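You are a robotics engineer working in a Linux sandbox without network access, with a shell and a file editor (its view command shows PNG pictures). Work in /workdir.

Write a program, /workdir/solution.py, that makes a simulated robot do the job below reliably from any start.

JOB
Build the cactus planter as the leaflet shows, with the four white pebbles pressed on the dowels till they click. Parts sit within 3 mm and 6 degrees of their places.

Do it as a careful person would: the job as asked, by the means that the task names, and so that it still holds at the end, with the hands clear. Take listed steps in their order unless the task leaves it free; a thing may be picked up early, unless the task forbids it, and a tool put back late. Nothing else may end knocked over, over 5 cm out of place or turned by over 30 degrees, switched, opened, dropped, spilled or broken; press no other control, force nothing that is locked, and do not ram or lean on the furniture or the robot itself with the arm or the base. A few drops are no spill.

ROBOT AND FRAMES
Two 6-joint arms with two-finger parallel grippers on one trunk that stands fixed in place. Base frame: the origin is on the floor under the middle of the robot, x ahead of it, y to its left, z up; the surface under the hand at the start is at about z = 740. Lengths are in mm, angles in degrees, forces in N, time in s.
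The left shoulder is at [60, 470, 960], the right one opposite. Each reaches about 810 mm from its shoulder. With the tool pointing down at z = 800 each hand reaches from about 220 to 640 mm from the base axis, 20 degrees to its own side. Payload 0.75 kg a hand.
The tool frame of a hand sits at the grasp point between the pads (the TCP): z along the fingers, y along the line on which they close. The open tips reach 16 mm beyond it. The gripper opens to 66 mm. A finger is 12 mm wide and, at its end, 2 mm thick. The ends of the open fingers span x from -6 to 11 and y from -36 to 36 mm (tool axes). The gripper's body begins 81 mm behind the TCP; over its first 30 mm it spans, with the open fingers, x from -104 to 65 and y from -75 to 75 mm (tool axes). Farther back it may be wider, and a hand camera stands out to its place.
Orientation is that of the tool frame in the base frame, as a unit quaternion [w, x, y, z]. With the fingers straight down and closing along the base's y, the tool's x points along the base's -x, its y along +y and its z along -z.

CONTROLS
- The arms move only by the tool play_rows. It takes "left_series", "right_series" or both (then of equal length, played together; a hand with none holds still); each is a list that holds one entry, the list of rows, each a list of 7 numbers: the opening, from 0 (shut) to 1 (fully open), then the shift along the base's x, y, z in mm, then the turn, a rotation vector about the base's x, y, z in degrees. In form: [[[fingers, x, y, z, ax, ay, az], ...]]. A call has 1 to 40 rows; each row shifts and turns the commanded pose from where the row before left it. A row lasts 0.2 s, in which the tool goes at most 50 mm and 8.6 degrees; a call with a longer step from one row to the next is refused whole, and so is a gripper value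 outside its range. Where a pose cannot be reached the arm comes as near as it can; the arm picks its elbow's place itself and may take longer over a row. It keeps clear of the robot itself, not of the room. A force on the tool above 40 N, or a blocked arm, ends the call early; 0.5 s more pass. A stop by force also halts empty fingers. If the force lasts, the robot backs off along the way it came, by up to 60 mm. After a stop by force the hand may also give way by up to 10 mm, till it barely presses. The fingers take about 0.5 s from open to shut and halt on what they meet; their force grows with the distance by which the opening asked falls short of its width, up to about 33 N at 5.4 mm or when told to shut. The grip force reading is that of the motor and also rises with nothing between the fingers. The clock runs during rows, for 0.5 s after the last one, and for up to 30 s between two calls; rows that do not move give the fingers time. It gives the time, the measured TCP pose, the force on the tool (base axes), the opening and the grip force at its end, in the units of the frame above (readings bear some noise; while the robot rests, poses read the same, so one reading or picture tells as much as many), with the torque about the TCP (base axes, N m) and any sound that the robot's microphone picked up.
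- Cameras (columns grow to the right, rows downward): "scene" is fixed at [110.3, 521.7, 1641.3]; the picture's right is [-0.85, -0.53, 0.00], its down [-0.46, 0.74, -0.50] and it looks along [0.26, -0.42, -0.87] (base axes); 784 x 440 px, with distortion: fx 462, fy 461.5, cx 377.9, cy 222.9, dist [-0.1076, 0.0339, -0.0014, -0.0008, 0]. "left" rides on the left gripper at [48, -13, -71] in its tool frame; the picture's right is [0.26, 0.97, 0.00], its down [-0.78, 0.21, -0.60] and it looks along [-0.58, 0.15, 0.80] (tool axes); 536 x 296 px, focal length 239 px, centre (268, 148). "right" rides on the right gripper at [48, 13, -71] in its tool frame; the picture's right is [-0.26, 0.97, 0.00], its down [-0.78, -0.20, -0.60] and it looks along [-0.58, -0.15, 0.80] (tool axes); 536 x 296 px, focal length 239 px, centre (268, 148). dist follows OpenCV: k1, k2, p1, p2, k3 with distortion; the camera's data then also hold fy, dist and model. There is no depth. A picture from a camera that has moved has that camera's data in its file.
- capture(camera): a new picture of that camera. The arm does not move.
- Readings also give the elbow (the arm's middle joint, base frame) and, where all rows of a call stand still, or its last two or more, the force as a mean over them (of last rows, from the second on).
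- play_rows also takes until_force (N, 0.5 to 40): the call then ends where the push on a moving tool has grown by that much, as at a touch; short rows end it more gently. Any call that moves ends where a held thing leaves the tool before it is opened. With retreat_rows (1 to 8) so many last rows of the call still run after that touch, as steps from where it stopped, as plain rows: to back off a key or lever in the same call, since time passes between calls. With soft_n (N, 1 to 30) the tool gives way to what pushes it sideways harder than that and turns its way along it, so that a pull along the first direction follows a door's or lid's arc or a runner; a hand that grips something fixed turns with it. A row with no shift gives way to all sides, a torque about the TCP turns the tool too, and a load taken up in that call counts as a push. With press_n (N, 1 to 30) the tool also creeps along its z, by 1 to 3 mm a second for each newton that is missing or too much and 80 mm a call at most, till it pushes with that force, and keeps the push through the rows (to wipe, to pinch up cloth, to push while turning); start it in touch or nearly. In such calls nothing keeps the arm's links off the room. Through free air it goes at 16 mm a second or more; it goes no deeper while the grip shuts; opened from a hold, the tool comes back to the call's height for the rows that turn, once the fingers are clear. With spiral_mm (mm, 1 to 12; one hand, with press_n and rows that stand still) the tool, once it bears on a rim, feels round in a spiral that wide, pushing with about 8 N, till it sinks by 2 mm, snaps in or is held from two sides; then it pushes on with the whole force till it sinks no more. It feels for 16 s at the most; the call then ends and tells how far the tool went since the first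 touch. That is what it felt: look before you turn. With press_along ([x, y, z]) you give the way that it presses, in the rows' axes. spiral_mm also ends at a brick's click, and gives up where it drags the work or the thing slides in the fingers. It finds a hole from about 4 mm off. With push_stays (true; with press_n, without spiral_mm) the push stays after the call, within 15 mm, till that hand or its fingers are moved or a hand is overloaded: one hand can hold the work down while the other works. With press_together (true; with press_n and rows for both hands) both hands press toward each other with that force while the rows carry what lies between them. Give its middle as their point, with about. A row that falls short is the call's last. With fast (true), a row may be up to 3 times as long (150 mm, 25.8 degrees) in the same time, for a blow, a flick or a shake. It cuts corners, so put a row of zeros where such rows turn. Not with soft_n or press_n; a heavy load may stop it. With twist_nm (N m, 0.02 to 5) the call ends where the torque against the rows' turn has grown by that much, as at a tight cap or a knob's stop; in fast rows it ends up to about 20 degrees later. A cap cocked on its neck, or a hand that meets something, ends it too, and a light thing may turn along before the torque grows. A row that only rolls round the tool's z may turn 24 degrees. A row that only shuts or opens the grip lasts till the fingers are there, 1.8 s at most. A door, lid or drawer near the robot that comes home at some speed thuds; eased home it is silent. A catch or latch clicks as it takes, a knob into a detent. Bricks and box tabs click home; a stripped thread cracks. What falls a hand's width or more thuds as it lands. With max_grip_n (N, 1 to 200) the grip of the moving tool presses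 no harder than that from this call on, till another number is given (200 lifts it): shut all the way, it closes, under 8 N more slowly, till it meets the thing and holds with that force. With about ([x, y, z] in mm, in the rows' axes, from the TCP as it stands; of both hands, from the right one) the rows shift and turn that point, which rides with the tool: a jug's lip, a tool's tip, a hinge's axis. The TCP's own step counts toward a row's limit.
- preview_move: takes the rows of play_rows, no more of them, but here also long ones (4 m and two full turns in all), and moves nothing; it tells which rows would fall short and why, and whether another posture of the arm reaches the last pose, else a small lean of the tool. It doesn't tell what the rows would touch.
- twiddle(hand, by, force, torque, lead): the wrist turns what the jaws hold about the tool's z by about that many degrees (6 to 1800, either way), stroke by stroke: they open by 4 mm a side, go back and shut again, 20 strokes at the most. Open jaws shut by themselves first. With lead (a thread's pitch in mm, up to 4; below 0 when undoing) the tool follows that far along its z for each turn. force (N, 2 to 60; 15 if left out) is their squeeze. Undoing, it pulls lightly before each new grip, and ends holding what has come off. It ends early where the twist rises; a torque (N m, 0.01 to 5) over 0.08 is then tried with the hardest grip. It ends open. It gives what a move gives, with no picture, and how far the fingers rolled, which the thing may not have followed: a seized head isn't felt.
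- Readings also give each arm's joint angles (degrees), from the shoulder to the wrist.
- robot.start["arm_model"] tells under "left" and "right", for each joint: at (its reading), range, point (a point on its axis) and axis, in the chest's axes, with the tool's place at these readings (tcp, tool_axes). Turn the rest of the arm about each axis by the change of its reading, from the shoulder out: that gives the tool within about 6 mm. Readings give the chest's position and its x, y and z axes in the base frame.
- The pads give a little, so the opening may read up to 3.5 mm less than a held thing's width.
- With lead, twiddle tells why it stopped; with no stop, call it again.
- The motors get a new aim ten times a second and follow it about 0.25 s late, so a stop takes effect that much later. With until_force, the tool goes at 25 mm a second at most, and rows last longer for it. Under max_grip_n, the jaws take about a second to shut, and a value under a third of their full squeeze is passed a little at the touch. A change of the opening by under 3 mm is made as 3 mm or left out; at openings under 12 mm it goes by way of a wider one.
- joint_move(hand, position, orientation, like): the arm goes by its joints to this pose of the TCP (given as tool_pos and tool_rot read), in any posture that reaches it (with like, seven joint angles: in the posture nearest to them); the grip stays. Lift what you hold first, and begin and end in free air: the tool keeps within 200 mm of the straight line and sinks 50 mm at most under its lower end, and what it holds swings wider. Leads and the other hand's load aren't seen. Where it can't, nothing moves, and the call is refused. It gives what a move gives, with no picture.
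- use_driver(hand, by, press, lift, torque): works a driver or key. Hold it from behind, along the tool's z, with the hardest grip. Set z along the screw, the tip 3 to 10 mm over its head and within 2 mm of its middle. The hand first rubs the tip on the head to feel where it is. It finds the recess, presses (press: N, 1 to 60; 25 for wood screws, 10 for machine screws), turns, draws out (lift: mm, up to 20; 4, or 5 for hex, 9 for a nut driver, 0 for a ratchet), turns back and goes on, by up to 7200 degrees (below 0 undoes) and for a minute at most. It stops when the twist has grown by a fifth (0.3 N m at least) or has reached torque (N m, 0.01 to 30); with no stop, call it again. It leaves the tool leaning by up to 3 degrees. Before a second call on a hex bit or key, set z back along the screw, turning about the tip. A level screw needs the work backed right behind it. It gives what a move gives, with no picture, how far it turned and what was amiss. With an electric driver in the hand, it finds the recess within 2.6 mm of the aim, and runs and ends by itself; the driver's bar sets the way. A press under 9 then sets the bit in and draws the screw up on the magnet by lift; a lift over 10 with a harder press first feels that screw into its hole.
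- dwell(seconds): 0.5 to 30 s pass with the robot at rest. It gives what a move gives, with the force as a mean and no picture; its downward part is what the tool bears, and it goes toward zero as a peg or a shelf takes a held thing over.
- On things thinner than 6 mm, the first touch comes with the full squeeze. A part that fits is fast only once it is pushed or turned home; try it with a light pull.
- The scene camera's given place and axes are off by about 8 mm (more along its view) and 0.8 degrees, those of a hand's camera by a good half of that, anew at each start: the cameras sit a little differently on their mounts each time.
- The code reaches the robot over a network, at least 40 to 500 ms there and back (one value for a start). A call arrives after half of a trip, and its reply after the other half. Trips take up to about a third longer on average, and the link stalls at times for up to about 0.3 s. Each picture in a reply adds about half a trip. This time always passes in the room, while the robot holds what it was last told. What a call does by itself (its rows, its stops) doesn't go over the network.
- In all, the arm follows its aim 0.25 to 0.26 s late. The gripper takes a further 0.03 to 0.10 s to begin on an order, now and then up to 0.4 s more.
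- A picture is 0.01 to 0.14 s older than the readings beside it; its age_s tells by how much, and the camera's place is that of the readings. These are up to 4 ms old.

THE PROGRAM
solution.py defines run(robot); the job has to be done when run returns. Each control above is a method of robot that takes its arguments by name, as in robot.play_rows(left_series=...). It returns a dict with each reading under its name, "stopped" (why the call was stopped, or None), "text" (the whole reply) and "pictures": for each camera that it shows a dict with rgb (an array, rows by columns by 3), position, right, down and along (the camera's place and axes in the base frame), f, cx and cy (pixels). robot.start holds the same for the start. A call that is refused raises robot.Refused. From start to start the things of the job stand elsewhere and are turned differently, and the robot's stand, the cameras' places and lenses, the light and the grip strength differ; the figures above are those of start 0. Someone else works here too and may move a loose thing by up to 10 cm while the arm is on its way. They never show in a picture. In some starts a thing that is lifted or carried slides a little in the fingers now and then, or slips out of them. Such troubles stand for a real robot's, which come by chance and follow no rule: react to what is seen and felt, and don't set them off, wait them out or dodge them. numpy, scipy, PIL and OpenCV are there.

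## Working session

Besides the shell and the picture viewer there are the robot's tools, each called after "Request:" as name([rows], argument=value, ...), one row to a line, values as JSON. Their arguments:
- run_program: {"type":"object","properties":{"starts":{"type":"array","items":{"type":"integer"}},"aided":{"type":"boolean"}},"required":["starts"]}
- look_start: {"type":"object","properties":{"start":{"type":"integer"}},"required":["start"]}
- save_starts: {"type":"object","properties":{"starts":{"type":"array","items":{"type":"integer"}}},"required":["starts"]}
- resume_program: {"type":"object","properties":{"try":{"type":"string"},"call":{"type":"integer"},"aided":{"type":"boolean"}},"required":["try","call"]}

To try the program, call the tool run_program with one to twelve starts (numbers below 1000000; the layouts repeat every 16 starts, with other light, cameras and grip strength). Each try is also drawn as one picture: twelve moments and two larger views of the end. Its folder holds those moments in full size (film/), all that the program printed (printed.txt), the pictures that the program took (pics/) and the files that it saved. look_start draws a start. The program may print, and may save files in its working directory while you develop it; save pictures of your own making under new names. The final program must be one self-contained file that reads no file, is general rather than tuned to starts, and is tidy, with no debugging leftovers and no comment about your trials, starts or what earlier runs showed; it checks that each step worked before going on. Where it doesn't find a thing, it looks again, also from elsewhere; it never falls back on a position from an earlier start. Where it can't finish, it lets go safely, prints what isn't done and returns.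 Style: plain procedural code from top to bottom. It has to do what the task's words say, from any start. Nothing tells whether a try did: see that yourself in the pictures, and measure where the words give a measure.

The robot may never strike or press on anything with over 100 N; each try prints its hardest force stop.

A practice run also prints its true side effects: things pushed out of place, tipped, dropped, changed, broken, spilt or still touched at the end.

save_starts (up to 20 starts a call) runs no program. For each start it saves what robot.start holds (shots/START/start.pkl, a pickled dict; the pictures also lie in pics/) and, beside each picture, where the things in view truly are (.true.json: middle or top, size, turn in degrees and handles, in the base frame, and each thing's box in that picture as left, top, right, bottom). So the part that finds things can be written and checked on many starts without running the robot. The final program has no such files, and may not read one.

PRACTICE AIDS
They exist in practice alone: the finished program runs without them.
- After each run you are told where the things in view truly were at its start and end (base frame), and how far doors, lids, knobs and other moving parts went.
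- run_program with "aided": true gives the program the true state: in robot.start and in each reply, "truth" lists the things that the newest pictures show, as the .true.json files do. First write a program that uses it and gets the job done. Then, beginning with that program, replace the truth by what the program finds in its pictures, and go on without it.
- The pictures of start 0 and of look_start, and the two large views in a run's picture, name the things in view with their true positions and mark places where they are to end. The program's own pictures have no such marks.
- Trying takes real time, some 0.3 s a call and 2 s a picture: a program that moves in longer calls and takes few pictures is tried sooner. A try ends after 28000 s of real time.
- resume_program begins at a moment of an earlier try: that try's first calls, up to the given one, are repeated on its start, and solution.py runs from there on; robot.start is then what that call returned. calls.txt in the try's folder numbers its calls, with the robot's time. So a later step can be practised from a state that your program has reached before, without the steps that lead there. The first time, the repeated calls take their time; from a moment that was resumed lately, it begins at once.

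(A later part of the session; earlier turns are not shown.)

```bash
cd /workdir && ls -la && cat src/p1_geometry.py
```

```text
total 80
drwxr-xr-x  9 agent agent 4096 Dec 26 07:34 .
drwxr-xr-x 22 root  root  4096 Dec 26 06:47 ..
drwxr-xr-x  2 agent agent 4096 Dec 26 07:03 __pycache__
-rw-r--r--  1 agent agent 2873 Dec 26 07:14 ba0.py
-rw-r--r--  1 agent agent 1295 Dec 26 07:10 boxfit.py
-rw-r--r--  1 agent agent  770 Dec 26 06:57 devlog.py
-rw-r--r--  1 agent agent 2642 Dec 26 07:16 geo0.py
-rw-r--r--  1 agent agent 1290 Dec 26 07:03 kin0.py
drwxr-xr-x  2 agent agent 4096 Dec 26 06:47 pics
-rw-r--r--  1 agent agent 1541 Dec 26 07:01 plot.py
drwxr-xr-x 15 agent agent 4096 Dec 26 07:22 runs
drwxr-xr-x 18 agent agent 4096 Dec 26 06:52 shots
-rw-r--r--  1 agent agent 2371 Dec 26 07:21 solution.py
drwxr-xr-x  2 agent agent 4096 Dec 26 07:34 src
drwxr-xr-x  3 agent agent 4096 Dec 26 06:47 start0
-rw-r--r--  1 agent agent  763 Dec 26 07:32 t.py
-rw-r--r--  1 agent agent 6674 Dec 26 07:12 trk0.py
drwxr-xr-x  2 agent agent 4096 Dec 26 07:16 v
"""Builds the cactus planter: slats over the dowels, pebbles, gravel bed, cacti.

The hand cameras first survey the table. These pictures calibrate both arms and show
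where the parts lie. Each part is then looked at from nearby, taken, put in its place
and checked. Lengths are in mm, angles in radians, poses are 4 x 4 matrices.
"""
from types import SimpleNamespace

import cv2
import numpy as np
from scipy.spatial import ConvexHull
from scipy.spatial.transform import Rotation

cv2.setNumThreads(1)

DEG = np.pi / 180
TABLE = 740.0
HANDS = ("left", "right")
SIDE = {"left": -1, "right": 1}
UP = np.array([0.0, 0.0, 1.0])


class Trouble(Exception):
    """A step did not work out."""


# ---------------------------------------------------------------- poses

def turn(axis, angle):
    """The pose that turns about x, y or z (axis 0, 1 or 2); angle may be an array."""
    angle = np.asarray(angle, float)
    out = np.tile(np.eye(4), angle.shape + (1, 1))
    i, j = (axis + 1) % 3, (axis + 2) % 3
    out[..., i, i] = out[..., j, j] = np.cos(angle)
    out[..., j, i] = np.sin(angle)
    out[..., i, j] = -np.sin(angle)
    return out


def shift(x=0.0, y=0.0, z=0.0):
    out = np.eye(4)
    out[:3, 3] = x, y, z
    return out


def nudge(step):
    """The pose given by a rotation vector and a shift."""
    out = shift(*step[3:])
    out[:3, :3] = cv2.Rodrigues(np.array(step[:3], float))[0]
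    return out


def step_of(pose):
    """The inverse of nudge."""
    return np.r_[Rotation.from_matrix(pose[:3, :3]).as_rotvec(), pose[:3, 3]]


def inverse(pose):
    return np.linalg.inv(pose)


def apply(pose, points):
    return np.asarray(points, float) @ pose[:3, :3].T + pose[:3, 3]


def length(vectors):
    return np.linalg.norm(vectors, axis=-1)


def yaw_of(pose):
    return np.arctan2(pose[1, 0], pose[0, 0])


def lean_of(pose):
    """The angle between the pose's z axis and the vertical."""
    return np.arccos(np.clip(pose[2, 2], -1, 1))


def flat_pose(x, y, z, yaw):
    return shift(x, y, z) @ turn(2, yaw)


# ---------------------------------------------------------------- the arms

UPPER_ARM = (59.55, 0.0, 300.0)
FOREARM = 300.0
WRIST_TO_TCP = 199.7
TOOL_DOWN = turn(1, np.pi)
JOINT_LOW = np.array([-170, -100, 13, -170, 5, -173]) * DEG
JOINT_HIGH = np.array([170, 69.6, 175, 170, 125, 173]) * DEG
PAD_X = 2.8
TIP_Z = 16.0
FULL_OPENING = 66.0


def shoulder(hand):
    return np.array([60.0, -470.0 * SIDE[hand], 960.0])


def arm_links(hand, joints):
    """The frames after each of the six joints, and the tool's."""
    side = SIDE[hand]
    links = [shift(*shoulder(hand)) @ turn(2, side * joints[..., 0])]
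    links.append(links[-1] @ turn(1, joints[..., 1]))
    links.append(links[-1] @ shift(*UPPER_ARM) @ turn(1, joints[..., 2] - np.pi / 2))
    links.append(links[-1] @ shift(FOREARM) @ turn(0, side * joints[..., 3]))
    links.append(links[-1] @ turn(1, joints[..., 4]))
    links.append(links[-1] @ turn(0, side * joints[..., 5]))
    return links, links[-1] @ shift(WRIST_TO_TCP) @ turn(1, np.pi / 2)


def tool_at(hand, joints):
    return arm_links(hand, joints)[1]


def joints_for(hand, tool):
    """Joint angles for one or many tool poses; a pose out of reach gives a straight arm."""
    side = SIDE[hand]
    wrist = tool[..., :3, 3] - WRIST_TO_TCP * tool[..., :3, 2] - shoulder(hand)
    heading = np.arctan2(wrist[..., 1], wrist[..., 0])
    rise = np.arctan2(wrist[..., 2], length(wrist[..., :2]))
    span, upper = length(wrist), length(UPPER_ARM)
    over = np.arccos(np.clip((upper**2 + span**2 - FOREARM**2) / (2 * upper * span), -1, 1))
    under = np.arccos(np.clip((FOREARM**2 + span**2 - upper**2) / (2 * FOREARM * span), -1, 1))
    lift = np.arctan2(UPPER_ARM[2], UPPER_ARM[0]) - rise - over
    rest = turn(1, rise - under) @ turn(2, -heading) @ tool @ turn(1, -np.pi / 2)
    return np.stack([side * heading, lift, np.pi / 2 + under - rise - lift,
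                     side * np.arctan2(rest[..., 1, 0], -rest[..., 2, 0]),
                     np.arccos(np.clip(rest[..., 0, 0], -1, 1)),
                     side * np.arctan2(rest[..., 0, 1], rest[..., 0, 2])], -1)


def stated_mount(hand):
    """The hand camera's pose in the tool frame, before calibration."""
    side = SIDE[hand]
    axes = np.array([[-0.2553 * side, 0.9669, 0.0], [-0.7765, -0.2050 * side, -0.5958],
                     [-0.5761, -0.1521 * side, 0.8031]])
    mount = shift(48.1, 12.7 * side, -71.3)
    mount[:3, :3] = Rotation.from_matrix(axes.T).as_matrix()
    return mount
```

```bash
cd /workdir && cat devlog.py kin0.py plot.py && cat solution.py && ls runs
```

```text
import pickle, time
class Log:
    """dev wrapper: records every call and reply"""
    def __init__(s, robot):
        s.robot=robot; s.start=robot.start; s.Refused=robot.Refused
        s.f=open('log.pkl','wb'); s.n=0; s.t0=time.time(); s.put('start',{},robot.start)
    def put(s,name,kw,r):
        r=dict(r); r['pictures']={c:dict(p) for c,p in r.get('pictures',{}).items()}
        pickle.dump((name,kw,r,time.time()-s.t0),s.f); s.f.flush()
    def __getattr__(s,name):
        def call(**kw):
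            s.n+=1
            r=getattr(s.robot,name)(**kw); s.put(name,kw,r); return r
        return call
def load(path):
    out=[]
    with open(path,'rb') as f:
        while True:
            try: out.append(pickle.load(f))
            except EOFError: return out
import numpy as np
from scipy.spatial.transform import Rotation as Rot
def rot(q): return Rot.from_quat([q[1],q[2],q[3],q[0]]).as_matrix()
def Ry(a): c,s=np.cos(a),np.sin(a); return np.array([[c,0,s],[0,1,0],[-s,0,c]])
def Rz(a): c,s=np.cos(a),np.sin(a); return np.array([[c,-s,0],[s,c,0],[0,0,1]])
def Rx(a): c,s=np.cos(a),np.sin(a); return np.array([[1,0,0],[0,c,-s],[0,s,c]])
T0=np.array([[0,0,1.],[0,1,0],[-1,0,0]])   # tool axes at zero pose
T0=np.array([[0,0,1.],[0,1,0],[-1,0,0]])
def fk(h,q):
    s=1 if h=='right' else -1
    q=np.radians(q)
    R=Rz(s*q[0])@Ry(q[1]); p=np.array([60,-470*s,960.])+R@[59.55,0,300]
    R=R@Ry(q[2]-np.pi/2); p=p+R@[300,0,0]
    R=R@Rx(s*q[3])@Ry(q[4]); p=p+R@[199.7,0,0]
    return p,R@Rx(s*q[5])@T0
def ik(h,p,R):
    s=1 if h=='right' else -1
    w=p-199.7*R[:,2]-[60,-470*s,960.]
    a=np.arctan2(w[1],w[0]); r=np.hypot(w[0],w[1]); d=np.hypot(r,w[2]); U=np.hypot(59.55,300)
    e=np.arctan2(w[2],r)
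    up=e+np.arccos(np.clip((U*U+d*d-9e4)/(2*U*d),-1,1)); fo=e-np.arccos(np.clip((9e4+d*d-U*U)/(600*d),-1,1))
    q2=np.pi/2-up-np.arctan2(59.55,300); q3=-fo-q2+np.pi/2
    M=(Rz(a)@Ry(-fo)).T@R@T0.T
    q5=np.arccos(np.clip(M[0,0],-1,1)); q4=np.arctan2(M[1,0],-M[2,0]); q6=np.arctan2(M[0,1],M[0,2])
    return np.degrees([s*a,q2,q3,s*q4,q5,s*q6])
import numpy as np, cv2
COL=[(200,0,0),(0,0,220),(0,150,0),(0,140,220),(160,0,160),(150,150,0),(0,0,0),(120,120,120)]
def panel(series,title='',w=700,h=200,dots=False):
    """series: list of (x,y) or y"""
    S=[(np.arange(len(s)),np.asarray(s,float)) if not isinstance(s,tuple) else (np.asarray(s[0],float),np.asarray(s[1],float)) for s in series]
    x0=min(np.nanmin(x) for x,y in S);x1=max(np.nanmax(x) for x,y in S);y0=min(np.nanmin(y) for x,y in S);y1=max(np.nanmax(y) for x,y in S)
    if y1-y0<1e-9:y1=y0+1
    if x1-x0<1e-9:x1=x0+1
    im=np.full((h,w,3),255,np.uint8)
    P=lambda x,y:(int(50+(x-x0)/(x1-x0)*(w-60)),int(h-18-(y-y0)/(y1-y0)*(h-36)))
    for v in np.linspace(y0,y1,5):
        cv2.line(im,P(x0,v),P(x1,v),(225,225,225));cv2.putText(im,'%.2f'%v,(0,P(x0,v)[1]+4),0,.38,(0,0,0))
    for v in np.linspace(x0,x1,6): cv2.putText(im,'%.1f'%v,(P(v,y0)[0]-18,h-3),0,.38,(0,0,0))
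    if y0<0<y1: cv2.line(im,P(x0,0),P(x1,0),(150,150,150))
    for (x,y),c in zip(S,COL*5):
        pts=[P(a,b) for a,b in zip(x,y) if np.isfinite(b)]
        if not dots: cv2.polylines(im,[np.array(pts)],False,c,1,cv2.LINE_AA)
        for p in pts: cv2.circle(im,p,2,c,-1)
    cv2.putText(im,title,(55,12),0,.45,(0,0,0))
    return im
def grid(ims,n):
    H=max(i.shape[0] for i in ims);W=max(i.shape[1] for i in ims)
    ims=[cv2.copyMakeBorder(i,0,H-i.shape[0],0,W-i.shape[1],cv2.BORDER_CONSTANT) for i in ims]
    while len(ims)%n: ims.append(np.zeros_like(ims[0]))
    return np.vstack([np.hstack(ims[i:i+n]) for i in range(0,len(ims),n)])
import numpy as np, cv2, os, sys, pickle
sys.path.insert(0,'/workdir')
import devlog
from kin0 import *
def run(robot):
    robot=devlog.Log(robot)
    r=robot.start
    rng=np.random.default_rng(1)
    D=np.diag([-1.,1,-1]); out=[]
    h='right' if int(os.getcwd().split('start')[-1])%2 else 'left'; s=1 if h=='right' else -1
    o='left' if h=='right' else 'right'
    r=robot.joint_move(hand=o,position=[330,560*s,1050],orientation=[0,0,1,0])
    r=robot.joint_move(hand=h,position=[380,-100*s,900],orientation=[0,0,1,0])
    cmd=ik(h,np.array([380,-100*s,900.]),D)
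    read=lambda:ik(h,np.array(r[h+'_tool_pos']),rot(r[h+'_tool_rot']))
    def play(Q):
        nonlocal r,cmd
        P=[fk(h,q) for q in [cmd]+Q]
        rows=[[1.0,*map(float,b[0]-a[0]),*map(float,np.degrees(Rot.from_matrix(b[1]@a[1].T).as_rotvec()))] for a,b in zip(P,P[1:])]
        r=robot.play_rows(**{h+'_series':[rows]}); cmd=Q[-1]
    half=np.array([.33,.85,.6,.25,.2,.3]); mid=np.array([0,.1,-.9,0,.3,0])
    for rep in range(3):
      home=np.array([[380,-100*s,900.],[390,-20*s,880],[420,-250*s,890]][rep])
      for mode in ('hold0','hold3','ramp','dither','norelax'):
        for k in range(10):
            q0=read()
            if k%5==0: tp=home+rng.normal(size=3)*12
            elif k%5==4: tp=tp+[0,0,-5]
            qt=ik(h,tp,D); d=qt-q0; sg=np.where(abs(d)>.04,np.sign(d),0)
            n=max(1,int(np.abs(d).max()/3)+1)
            peak=qt+mid+sg*half; rest=qt+mid
            st=q0+mid+sg*half
            Q=[st+(peak-st)*(i+1)/n for i in range(n)]
            if mode=='hold0': Q+=[peak,rest]
            if mode=='hold3': Q+=[peak]*3+[rest]
            if mode=='ramp': Q=[st+(peak-st)*(1-(1-(i+1)/(n+4))**2) for i in range(n+4)]+[peak,rest]
            if mode=='norelax': Q+=[peak]
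            if mode=='dither':
                Q=[q0+mid+d*(i+1)/n for i in range(n)]
                for i,a in enumerate([1.7,1.55,1.4,1.25,1.1,1.0,.9,.8]): Q+=[rest+half*a*(-1)**i*np.array([1,1,-1,1,1,1])]
                Q+=[rest]
            play(Q); q1=read()
            q2=q1
            if k%5 in(0,3):
                r=robot.dwell(seconds=1); q2=read()
            out.append((rep,mode,k,q0,qt,peak,rest,q1,q2,tp,mid.copy(),half.copy()))
            if mode!='dither': mid=mid+.3*(qt-q1)*(sg!=0)
            else: mid=mid+.6*(qt-q1)
    pickle.dump((h,out),open('out.pkl','wb'))
002_start1
003_start3
004_start3
004_start4
005_start0
005_start10
005_start11
005_start3
005_start5
005_start8
006_start20
006_start21
006_start23
```

```bash
cd /workdir && cat trk0.py ba0.py geo0.py
```

```text
import devlog,numpy as np,itertools,cv2,pickle,plot
from kin0 import *
from scipy.ndimage import map_coordinates
CO=np.array(list(itertools.product((-.5,.5),repeat=3)))
def camR(p): return np.array([p['right'],p['down'],p['along']]).T
def orth(R): u,s,v=np.linalg.svd(R); return u@v
def expm(w): return cv2.Rodrigues(np.asarray(w,float))[0]
ODD=set()
G=dict(base_h=15.,dx=84.,dy=39.,dr=4.,rail_x=0,)
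def boxes(things):
    B=[]
    for k,t in enumerate(things):
        n=t['name']; R=Rz(np.radians(t['yaw'])); c=np.array(t['centre'],float); s=np.array(t['size'],float); z0=t['foot_top_z'][0]
        if n=='leaflet': continue
        if n=='planter base': s[2]=G['base_h']
        if n=='cactus board': s[2]=8
        use=t['tilt']<1 and ('slat' in n or 'board' in n or n in('planter base','gravel bed'))
        if t['tilt']<1: c[2]=z0+s[2]/2
        else: s=s+[0,6,12] if 'slat' in n else np.ones(3)*s.max()
        B.append(dict(n=n,R=R,c=c,s=s,use=use,k=k))
        if n=='cactus board': B.append(dict(n='rail',R=R,c=c+R@[0,70,13],s=np.array([190,40,18.]),use=False,k=k))
    return B
def hidden(B,eye,X):
    hid=np.zeros(len(X),bool)
    for b in B:
        o=(eye-b['c'])@b['R']; d=(X-eye)@b['R']; h=b['s']/2-.3
        with np.errstate(all='ignore'):
            t1=(-h-o)/d;t2=(h-o)/d
        lo=np.minimum(t1,t2).max(1);hi=np.maximum(t1,t2).min(1)
        hid|=(lo<hi)&(lo<.998)&(hi>0)
    return hid
def samples(B,eye):
    X=[];T=[];K=[]
    for b in B:
        if not b['use']: continue
        o=(eye-b['c'])@b['R'];h=b['s']/2
        for a in range(3):
            i,j=[k for k in range(3) if k!=a]
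            for si in(-1,1):
                for sj in(-1,1):
                    vi,vj=si*o[i]>h[i],sj*o[j]>h[j]
                    if not(vi or vj) or (a==2 and h[2]<8): continue
                    if vi and vj and b['n']!='gravel bed': continue
                    n=int(b['s'][a]/6); P=np.zeros((n,3));P[:,a]=(np.arange(n)+.5)/n*2*h[a]-h[a];P[:,i]=si*h[i];P[:,j]=sj*h[j]
                    X.append(P@b['R'].T+b['c']);T.append(np.tile(b['R'][:,a],(n,1)));K.append(np.full(n,b['k']))
    X,T,K=map(np.concatenate,(X,T,K)); ok=~hidden(B,eye,X)
    return X[ok],T[ok],K[ok]
def proj(p,R,c,X):
    Y=(X-c)@R; return Y[:,:2]/np.maximum(Y[:,2:],1)*p['f']+[p['cx']-.5,p['cy']-.5],Y[:,2]
def fmask(h):
    m=np.zeros((296,536),np.uint8)
    for P in ([(0,215),(195,105),(222,140),(190,296),(0,296)],[(330,62),(536,85),(536,296),(425,296),(330,120)]):
        cv2.fillPoly(m,[np.array(P)],1)
    return m if h=='right' else m[:,::-1]
def colours(p):
    I=p['rgb'].astype(np.float32)+4; r,g,b=I[...,0],I[...,1],I[...,2]
    return np.dstack([(b>1.25*r)&(b>90),(r>1.45*g)&(r>1.9*b)&(r>70)]).astype(np.float32)
def render(p,R,c,B):
    im=np.zeros((296,536,3),np.uint8)
    for b in sorted(B,key=lambda b:b['c'][2]):
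        col=(1,0,0) if 'board' in b['n'] or b['n']=='rail' else (0,1,0) if b['n'] in('planter base','short slat') else (0,0,0)
        if 'pebble' in b['n']: continue
        uv,z=proj(p,R,c,(CO*b['s'])@b['R'].T+b['c'])
        if z.min()>5: cv2.fillConvexPoly(im,cv2.convexHull(np.clip(uv,-9000,9000).astype(np.int32)),col)
    return im[...,:2].astype(np.float32)
def coarse(p,h,R,c,B):
    C=(colours(p)-.35)*(1-fmask(h))[...,None]; best=None
    for a in np.radians(np.arange(-6,6.1,1.5)):
        R1=R@Rz(a); M=cv2.copyMakeBorder(render(p,R1,c,B),36,36,36,36,cv2.BORDER_REPLICATE)
        S=cv2.matchTemplate(M,C.astype(np.float32),cv2.TM_CCORR); _,v,_,(x,y)=cv2.minMaxLoc(S)
        if best is None or v>best[0]: best=(v,R1@expm([-(y-36)/270,(x-36)/300,0]))
    return best[1]
def match(p,h,R,c,B,rng):
    X,T,K=samples(B,c); uv,z=proj(p,R,c,X); u2,_=proj(p,R,c,X+T*.5)
    t=u2-uv; t/=np.linalg.norm(t,axis=1,keepdims=True)+1e-9; n=t[:,::-1]*[1,-1]
    ok=(z>30)&(z<600)&(uv>3).all(1)&(uv<[532,292]).all(1)
    ok[ok]=fmask(h)[uv[ok,1].astype(int),uv[ok,0].astype(int)]==0
    X,uv,n,t,K=X[ok],uv[ok],n[ok],t[ok],K[ok]
    s=np.arange(-rng-1,rng+1.01,.5); I=p['rgb'].astype(np.float32)
    V=0
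    for o in(-1.5,0,1.5):
        Q=(uv[:,None]+n[:,None]*s[:,None]+t[:,None]*o).astype(np.float32)
        V=V+cv2.remap(I,Q[...,0],Q[...,1],cv2.INTER_LINEAR,borderMode=cv2.BORDER_REPLICATE)/3
    g=np.linalg.norm(V[:,3:]-V[:,:-3],axis=2); sm=(s[3:]+s[:-3])/2
    i=np.clip(np.argmax(g*np.exp(-.5*(sm/rng/1.2)**2),1),2,g.shape[1]-3); a=np.arange(len(i))
    W=np.stack([g[a,i+k] for k in range(-2,3)],1); gm=W[:,2]; W=W-W.min(1,keepdims=True)+1e-6
    d=sm[i]+(W*np.arange(-2,3)*.5).sum(1)/W.sum(1)
    ok=gm>12
    return X[ok],(uv+n*d[:,None])[ok],n[ok],K[ok]
def solve(p,R,c,M,sig,R0,c0):
    X,m,n,K=M
    for it in range(4):
        f=lambda x:((proj(p,R@expm(x[:3]),c+x[3:],X)[0]-m)*n).sum(1)
        r=f(np.zeros(6)); J=np.stack([(f(e)-r)/e.sum() for e in np.diag([1e-5]*3+[1e-2]*3)],1)
        w=1/(1+(r/sig)**2)**2/sig**2/4
        P=np.array([1/.1**2]*3+[1/8.**2]*3); H=J.T@(J*w[:,None])+np.diag(P)
        x=-np.linalg.solve(H,J.T@(w*r)+P*np.r_[cv2.Rodrigues(R0.T@R)[0].ravel(),c-c0])
        R=R@expm(x[:3]);c=c+x[3:]
    return R,c,r,H
def track(p,h,B):
    R0=orth(camR(p));c0=p['position'];R=R0;c=c0
    for k in range(2): R=coarse(p,h,R,c,B)
    for rng in(12,10,7,5,4,3,2,2):
        M=match(p,h,R,c,B,rng)
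        if len(M[0])<30: return None
        R,c,r,H=solve(p,R,c,M,rng/2.5,R0,c0)
    return R,c,M,r,H
def draw(p,R,c,B,z=2):
    im=cv2.resize(p['rgb'][...,::-1],None,fx=z,fy=z,interpolation=cv2.INTER_CUBIC)
    uv,d=proj(p,R,c,samples(B,c)[0])
    for u in uv[d>30]:
        if abs(u).max()<2000: cv2.circle(im,tuple(((u+.5)*z-.5).round().astype(int)),1,(0,255,0),-1)
    return im
def allthings(L):
    D={}
    for n,kw,r,t in L:
        for t in r.get('truth',[]):
            if 'yaw' in t: D.setdefault((t['name'],tuple(t['centre'])),t)
            else: ODD.add(str(t))
    return list(D.values())
if __name__=='__main__':
    np.set_printoptions(precision=2,suppress=True,linewidth=200)
    ims=[]
    for s in (0,3,5,8,10,11):
        L=devlog.load(f'runs/005_start{s}/log.pkl'); B=boxes(allthings(L)); out=[]
        for i,(n,kw,r,t) in enumerate(L):
            for h,p in r['pictures'].items():
                if h=='scene' or not i or L[i-1][2][h+'_gripper_width']<60: continue
                try: T=track(p,h,B)
                except Exception as e: T=None
                if T: out.append((i,h,T))
                if T and s==5 and i in(7,25,100,11): ims.append(draw(p,T[0],T[1],B,1.6))
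        pickle.dump(out,open(f'v/trk{s}.pkl','wb'))
        print(s,len(out),np.percentile([np.median(abs(T[3])) for i,h,T in out],[10,50,90]))
    cv2.imwrite('v/a.png',plot.grid(ims,2))
    print(list(ODD)[:5])
from trk0 import *
import sys
from scipy.optimize import least_squares
np.set_printoptions(precision=2,suppress=True,linewidth=220)
def mount(h):
    s=1 if h=='right' else -1
    return orth(np.array([[-.2560*s,.9667,0],[-.7765,-.2056*s,-.5955],[-.5757,-.1524*s,.8033]]).T),np.array([48.,12.7*s,-71.3])
def chain(h,q):
    s=1 if h=='right' else -1
    q=np.radians(q); p0=np.array([60,-470*s,960.])
    R1=Rz(s*q[0]); R2=R1@Ry(q[1]); p1=p0+R2@[59.55,0,300]
    R3=R2@Ry(q[2]-np.pi/2); p2=p1+R3@[300,0,0]; R4=R3@Rx(s*q[3]); R5=R4@Ry(q[4]); p3=p2+R5@[199.7,0,0]
    return np.array([p0,p0,p1,p2,p2,p3]),np.array([[0,0,s],R1[:,1],R1[:,1],s*R3[:,0],R4[:,1],s*R5[:,0]]),R5@Rx(s*q[5])@T0
def torque(h,q):
    P,A,R=chain(h,q); t=np.zeros(6)
    for m,c,n in((.79,P[1]*.3+P[2]*.7,2),(.75,P[2]*.42+P[3]*.58,4),(.12,P[3]+.2*(P[5]-P[3]),5),(.7,P[5]+R@[-12,0,-95],6)):
        t[:n]+=(np.cross(c-P[:n],[0,0,-9.81e-3*m])*A[:n]).sum(1)
    return t
def data(s,h):
    L=devlog.load(f'runs/005_start{s}/log.pkl'); out=[]; Rm,cm=mount(h); things=allthings(L)
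    for i,hh,(R,c,M,r,H) in pickle.load(open(f'v/trk{s}.pkl','rb')):
        if hh!=h or np.mean(abs(r)<.7)<.68 or len(r)<60: continue
        p=dict(L[i][2]['pictures'][h]); del p['rgb']; Rt=orth(camR(p))@Rm.T; q=ik(h,p['position']-Rt@cm,Rt)
        j=i-2
        while h+'_joint angles' not in L[j][2]: j-=1
        ok=abs(r)<1.2
        out.append(dict(i=i,p=p,q=q,M=[m[ok] for m in M],tau=torque(h,q),dq=q-np.delete(L[j][2][h+'_joint angles'],2),R=R,c=c))
    return out,things
def camera(h,d,x):
    q=d['q']+x[:6]+x[12:18]*d['tau']+x[18:24]*np.sign(d['dq'])+x[24:30]*np.tanh(d['tau']/.02)*[0,0,0,1,1,1]
    p,R=fk(h,q); Rm,cm=mount(h)
    return R@expm(np.radians(x[6:9]))@Rm,p+R@(cm+x[9:12])
def moved(d,things,y):
    X,m,n,K=d['M']; C=np.array([t['centre'] for t in things])[K]; D=y.reshape(-1,3)[K]; a=np.radians(D[:,2]); V=X-C
    return X+np.c_[D[:,0]-a*V[:,1],D[:,1]+a*V[:,0],0*a]
def fit(h,D,things,sig):
    sg=np.r_[sig,np.ones(3*len(things))*.3]; free=sg>0
    def full(z): x=np.zeros(len(sg)); x[free]=z; return x
    def f(z):
        x=full(z); out=[z/sg[free]]
        for d in D:
            R,c=camera(h,d,x); out.append(((proj(d['p'],R,c,moved(d,things,x[30:]))[0]-d['M'][1])*d['M'][2]).sum(1))
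        return np.concatenate(out)
    z=least_squares(f,np.zeros(free.sum()),max_nfev=6).x
    s=least_squares(f,z,loss='soft_l1',max_nfev=10); return full(s.x),s.fun[free.sum():]
if __name__=='__main__':
  for s in (0,3,5,8,10,11):
    for h in('right','left'):
        D,things=data(s,h); print('==',s,h,len(D))
        base=[3]*6+[2]*3+[5]*3
        for name,sig in(('off',base+[0]*18),('grav',base+[0,1,1,5,5,5]+[0]*12),('all',base+[0,1,1,5,5,5]+[1]*6+[0,0,0,1,1,1])):
            x,r=fit(h,D,things,sig); print(name,'%.2f'%r.std(),*( [x[:6],x[6:12],x[12:18],x[18:24],x[27:30]] if name=='all' else []))
from ba0 import *
def calibrated(s):
    try: return pickle.load(open(f'v/cal{s}.pkl','rb'))
    except FileNotFoundError: pass
    out={}
    for h in('right','left'):
        D,things=data(s,h); x,r=fit(h,D,things,[3]*6+[2]*3+[5]*3+[0,1,1,0,0,0]+[0]*12); out[h]=x
    pickle.dump(out,open(f'v/cal{s}.pkl','wb')); return out
def pics(s):
    L=devlog.load(f'runs/005_start{s}/log.pkl'); X=calibrated(s); out=[]
    for i,(n,kw,r,t) in enumerate(L):
        for h,p in r['pictures'].items():
            if h=='scene': continue
            Rm,cm=mount(h); Rt=orth(camR(p))@Rm.T; q=ik(h,p['position']-Rt@cm,Rt)
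            R,c=camera(h,dict(q=q,tau=torque(h,q),dq=0*q),X[h]); out.append((h,p,R,c))
    return out,allthings(L)
def rect(p,R,c,O,U,V,w,hh,k):
    u,v=np.meshgrid((np.arange(int(w*k))+.5)/k-w/2,(np.arange(int(hh*k))+.5)/k-hh/2)
    X=O+u.reshape(-1,1)*U+v.reshape(-1,1)*V; uv=proj(p,R,c,X)[0].reshape(*u.shape,2).astype(np.float32)
    im=cv2.remap(p['rgb'][...,::-1],uv[...,0],uv[...,1],cv2.INTER_CUBIC)
    for a in np.arange(-100,101,5):
        x=int((a+w/2)*k);y=int((a+hh/2)*k); l=10 if a%10==0 else 5
        cv2.line(im,(x,0),(x,l*(2 if a==0 else 1)),(0,255,0));cv2.line(im,(0,y),(l*(2 if a==0 else 1),y),(0,255,0))
    return im
def best(P,O,n,score=lambda d:1):
    C=[]
    for h,p,R,c in P:
        uv,z=proj(p,R,c,O[None]); u=uv[0]
        if z[0]>30 and 25<u[0]<510 and 25<u[1]<270 and not fmask(h)[int(u[1]),int(u[0])]: C.append((z[0]/score((c-O)/np.linalg.norm(c-O)),(p,R,c)))
    return sorted(C,key=lambda a:a[0])[:n]
if __name__=='__main__':
    S={s:pics(s) for s in(0,3,5,8,10,11)}
    rows=[]
    def row(name,offs,side,n=7,w=40,hh=40,k=5.5):
        C=[]
        for s,(P,things) in S.items():
            for t in things:
                if t['name']!=name or t['tilt']>1: continue
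                Rr=Rz(np.radians(t['yaw']))
                for o in offs:
                    O=np.array([*t['centre'][:2],t['foot_top_z'][0]])+Rr@o
                    for z,(p,R,c) in best(P,O,1,(lambda d:np.hypot(*d[:2])) if side else (lambda d:d[2]**2)):
                        d=c-O;d[2]=0;d/=np.linalg.norm(d)
                        C.append((z,rect(p,R,c,O,*((np.cross([0,0,1],d),np.array([0,0,-1.])) if side else (Rr[:,0]*np.sign(o[0]+.1),Rr[:,1])),w,hh,k)))
        rows.append(plot.grid([i for z,i in sorted(C,key=lambda a:a[0])[:n]],n))
    row('short slat',[[39,0,13],[-39,0,13]],0);row('long slat',[[84,0,13],[-84,0,13]],0)
    row('gravel bed',[[42,0,52],[-42,0,52],[0,0,52]],0,hh=56)
    row('planter base',[[a*84,b*39,41] for a in(1,-1) for b in(1,-1)],1,hh=70)
    cv2.imwrite('v/a.png',np.vstack(rows))
```

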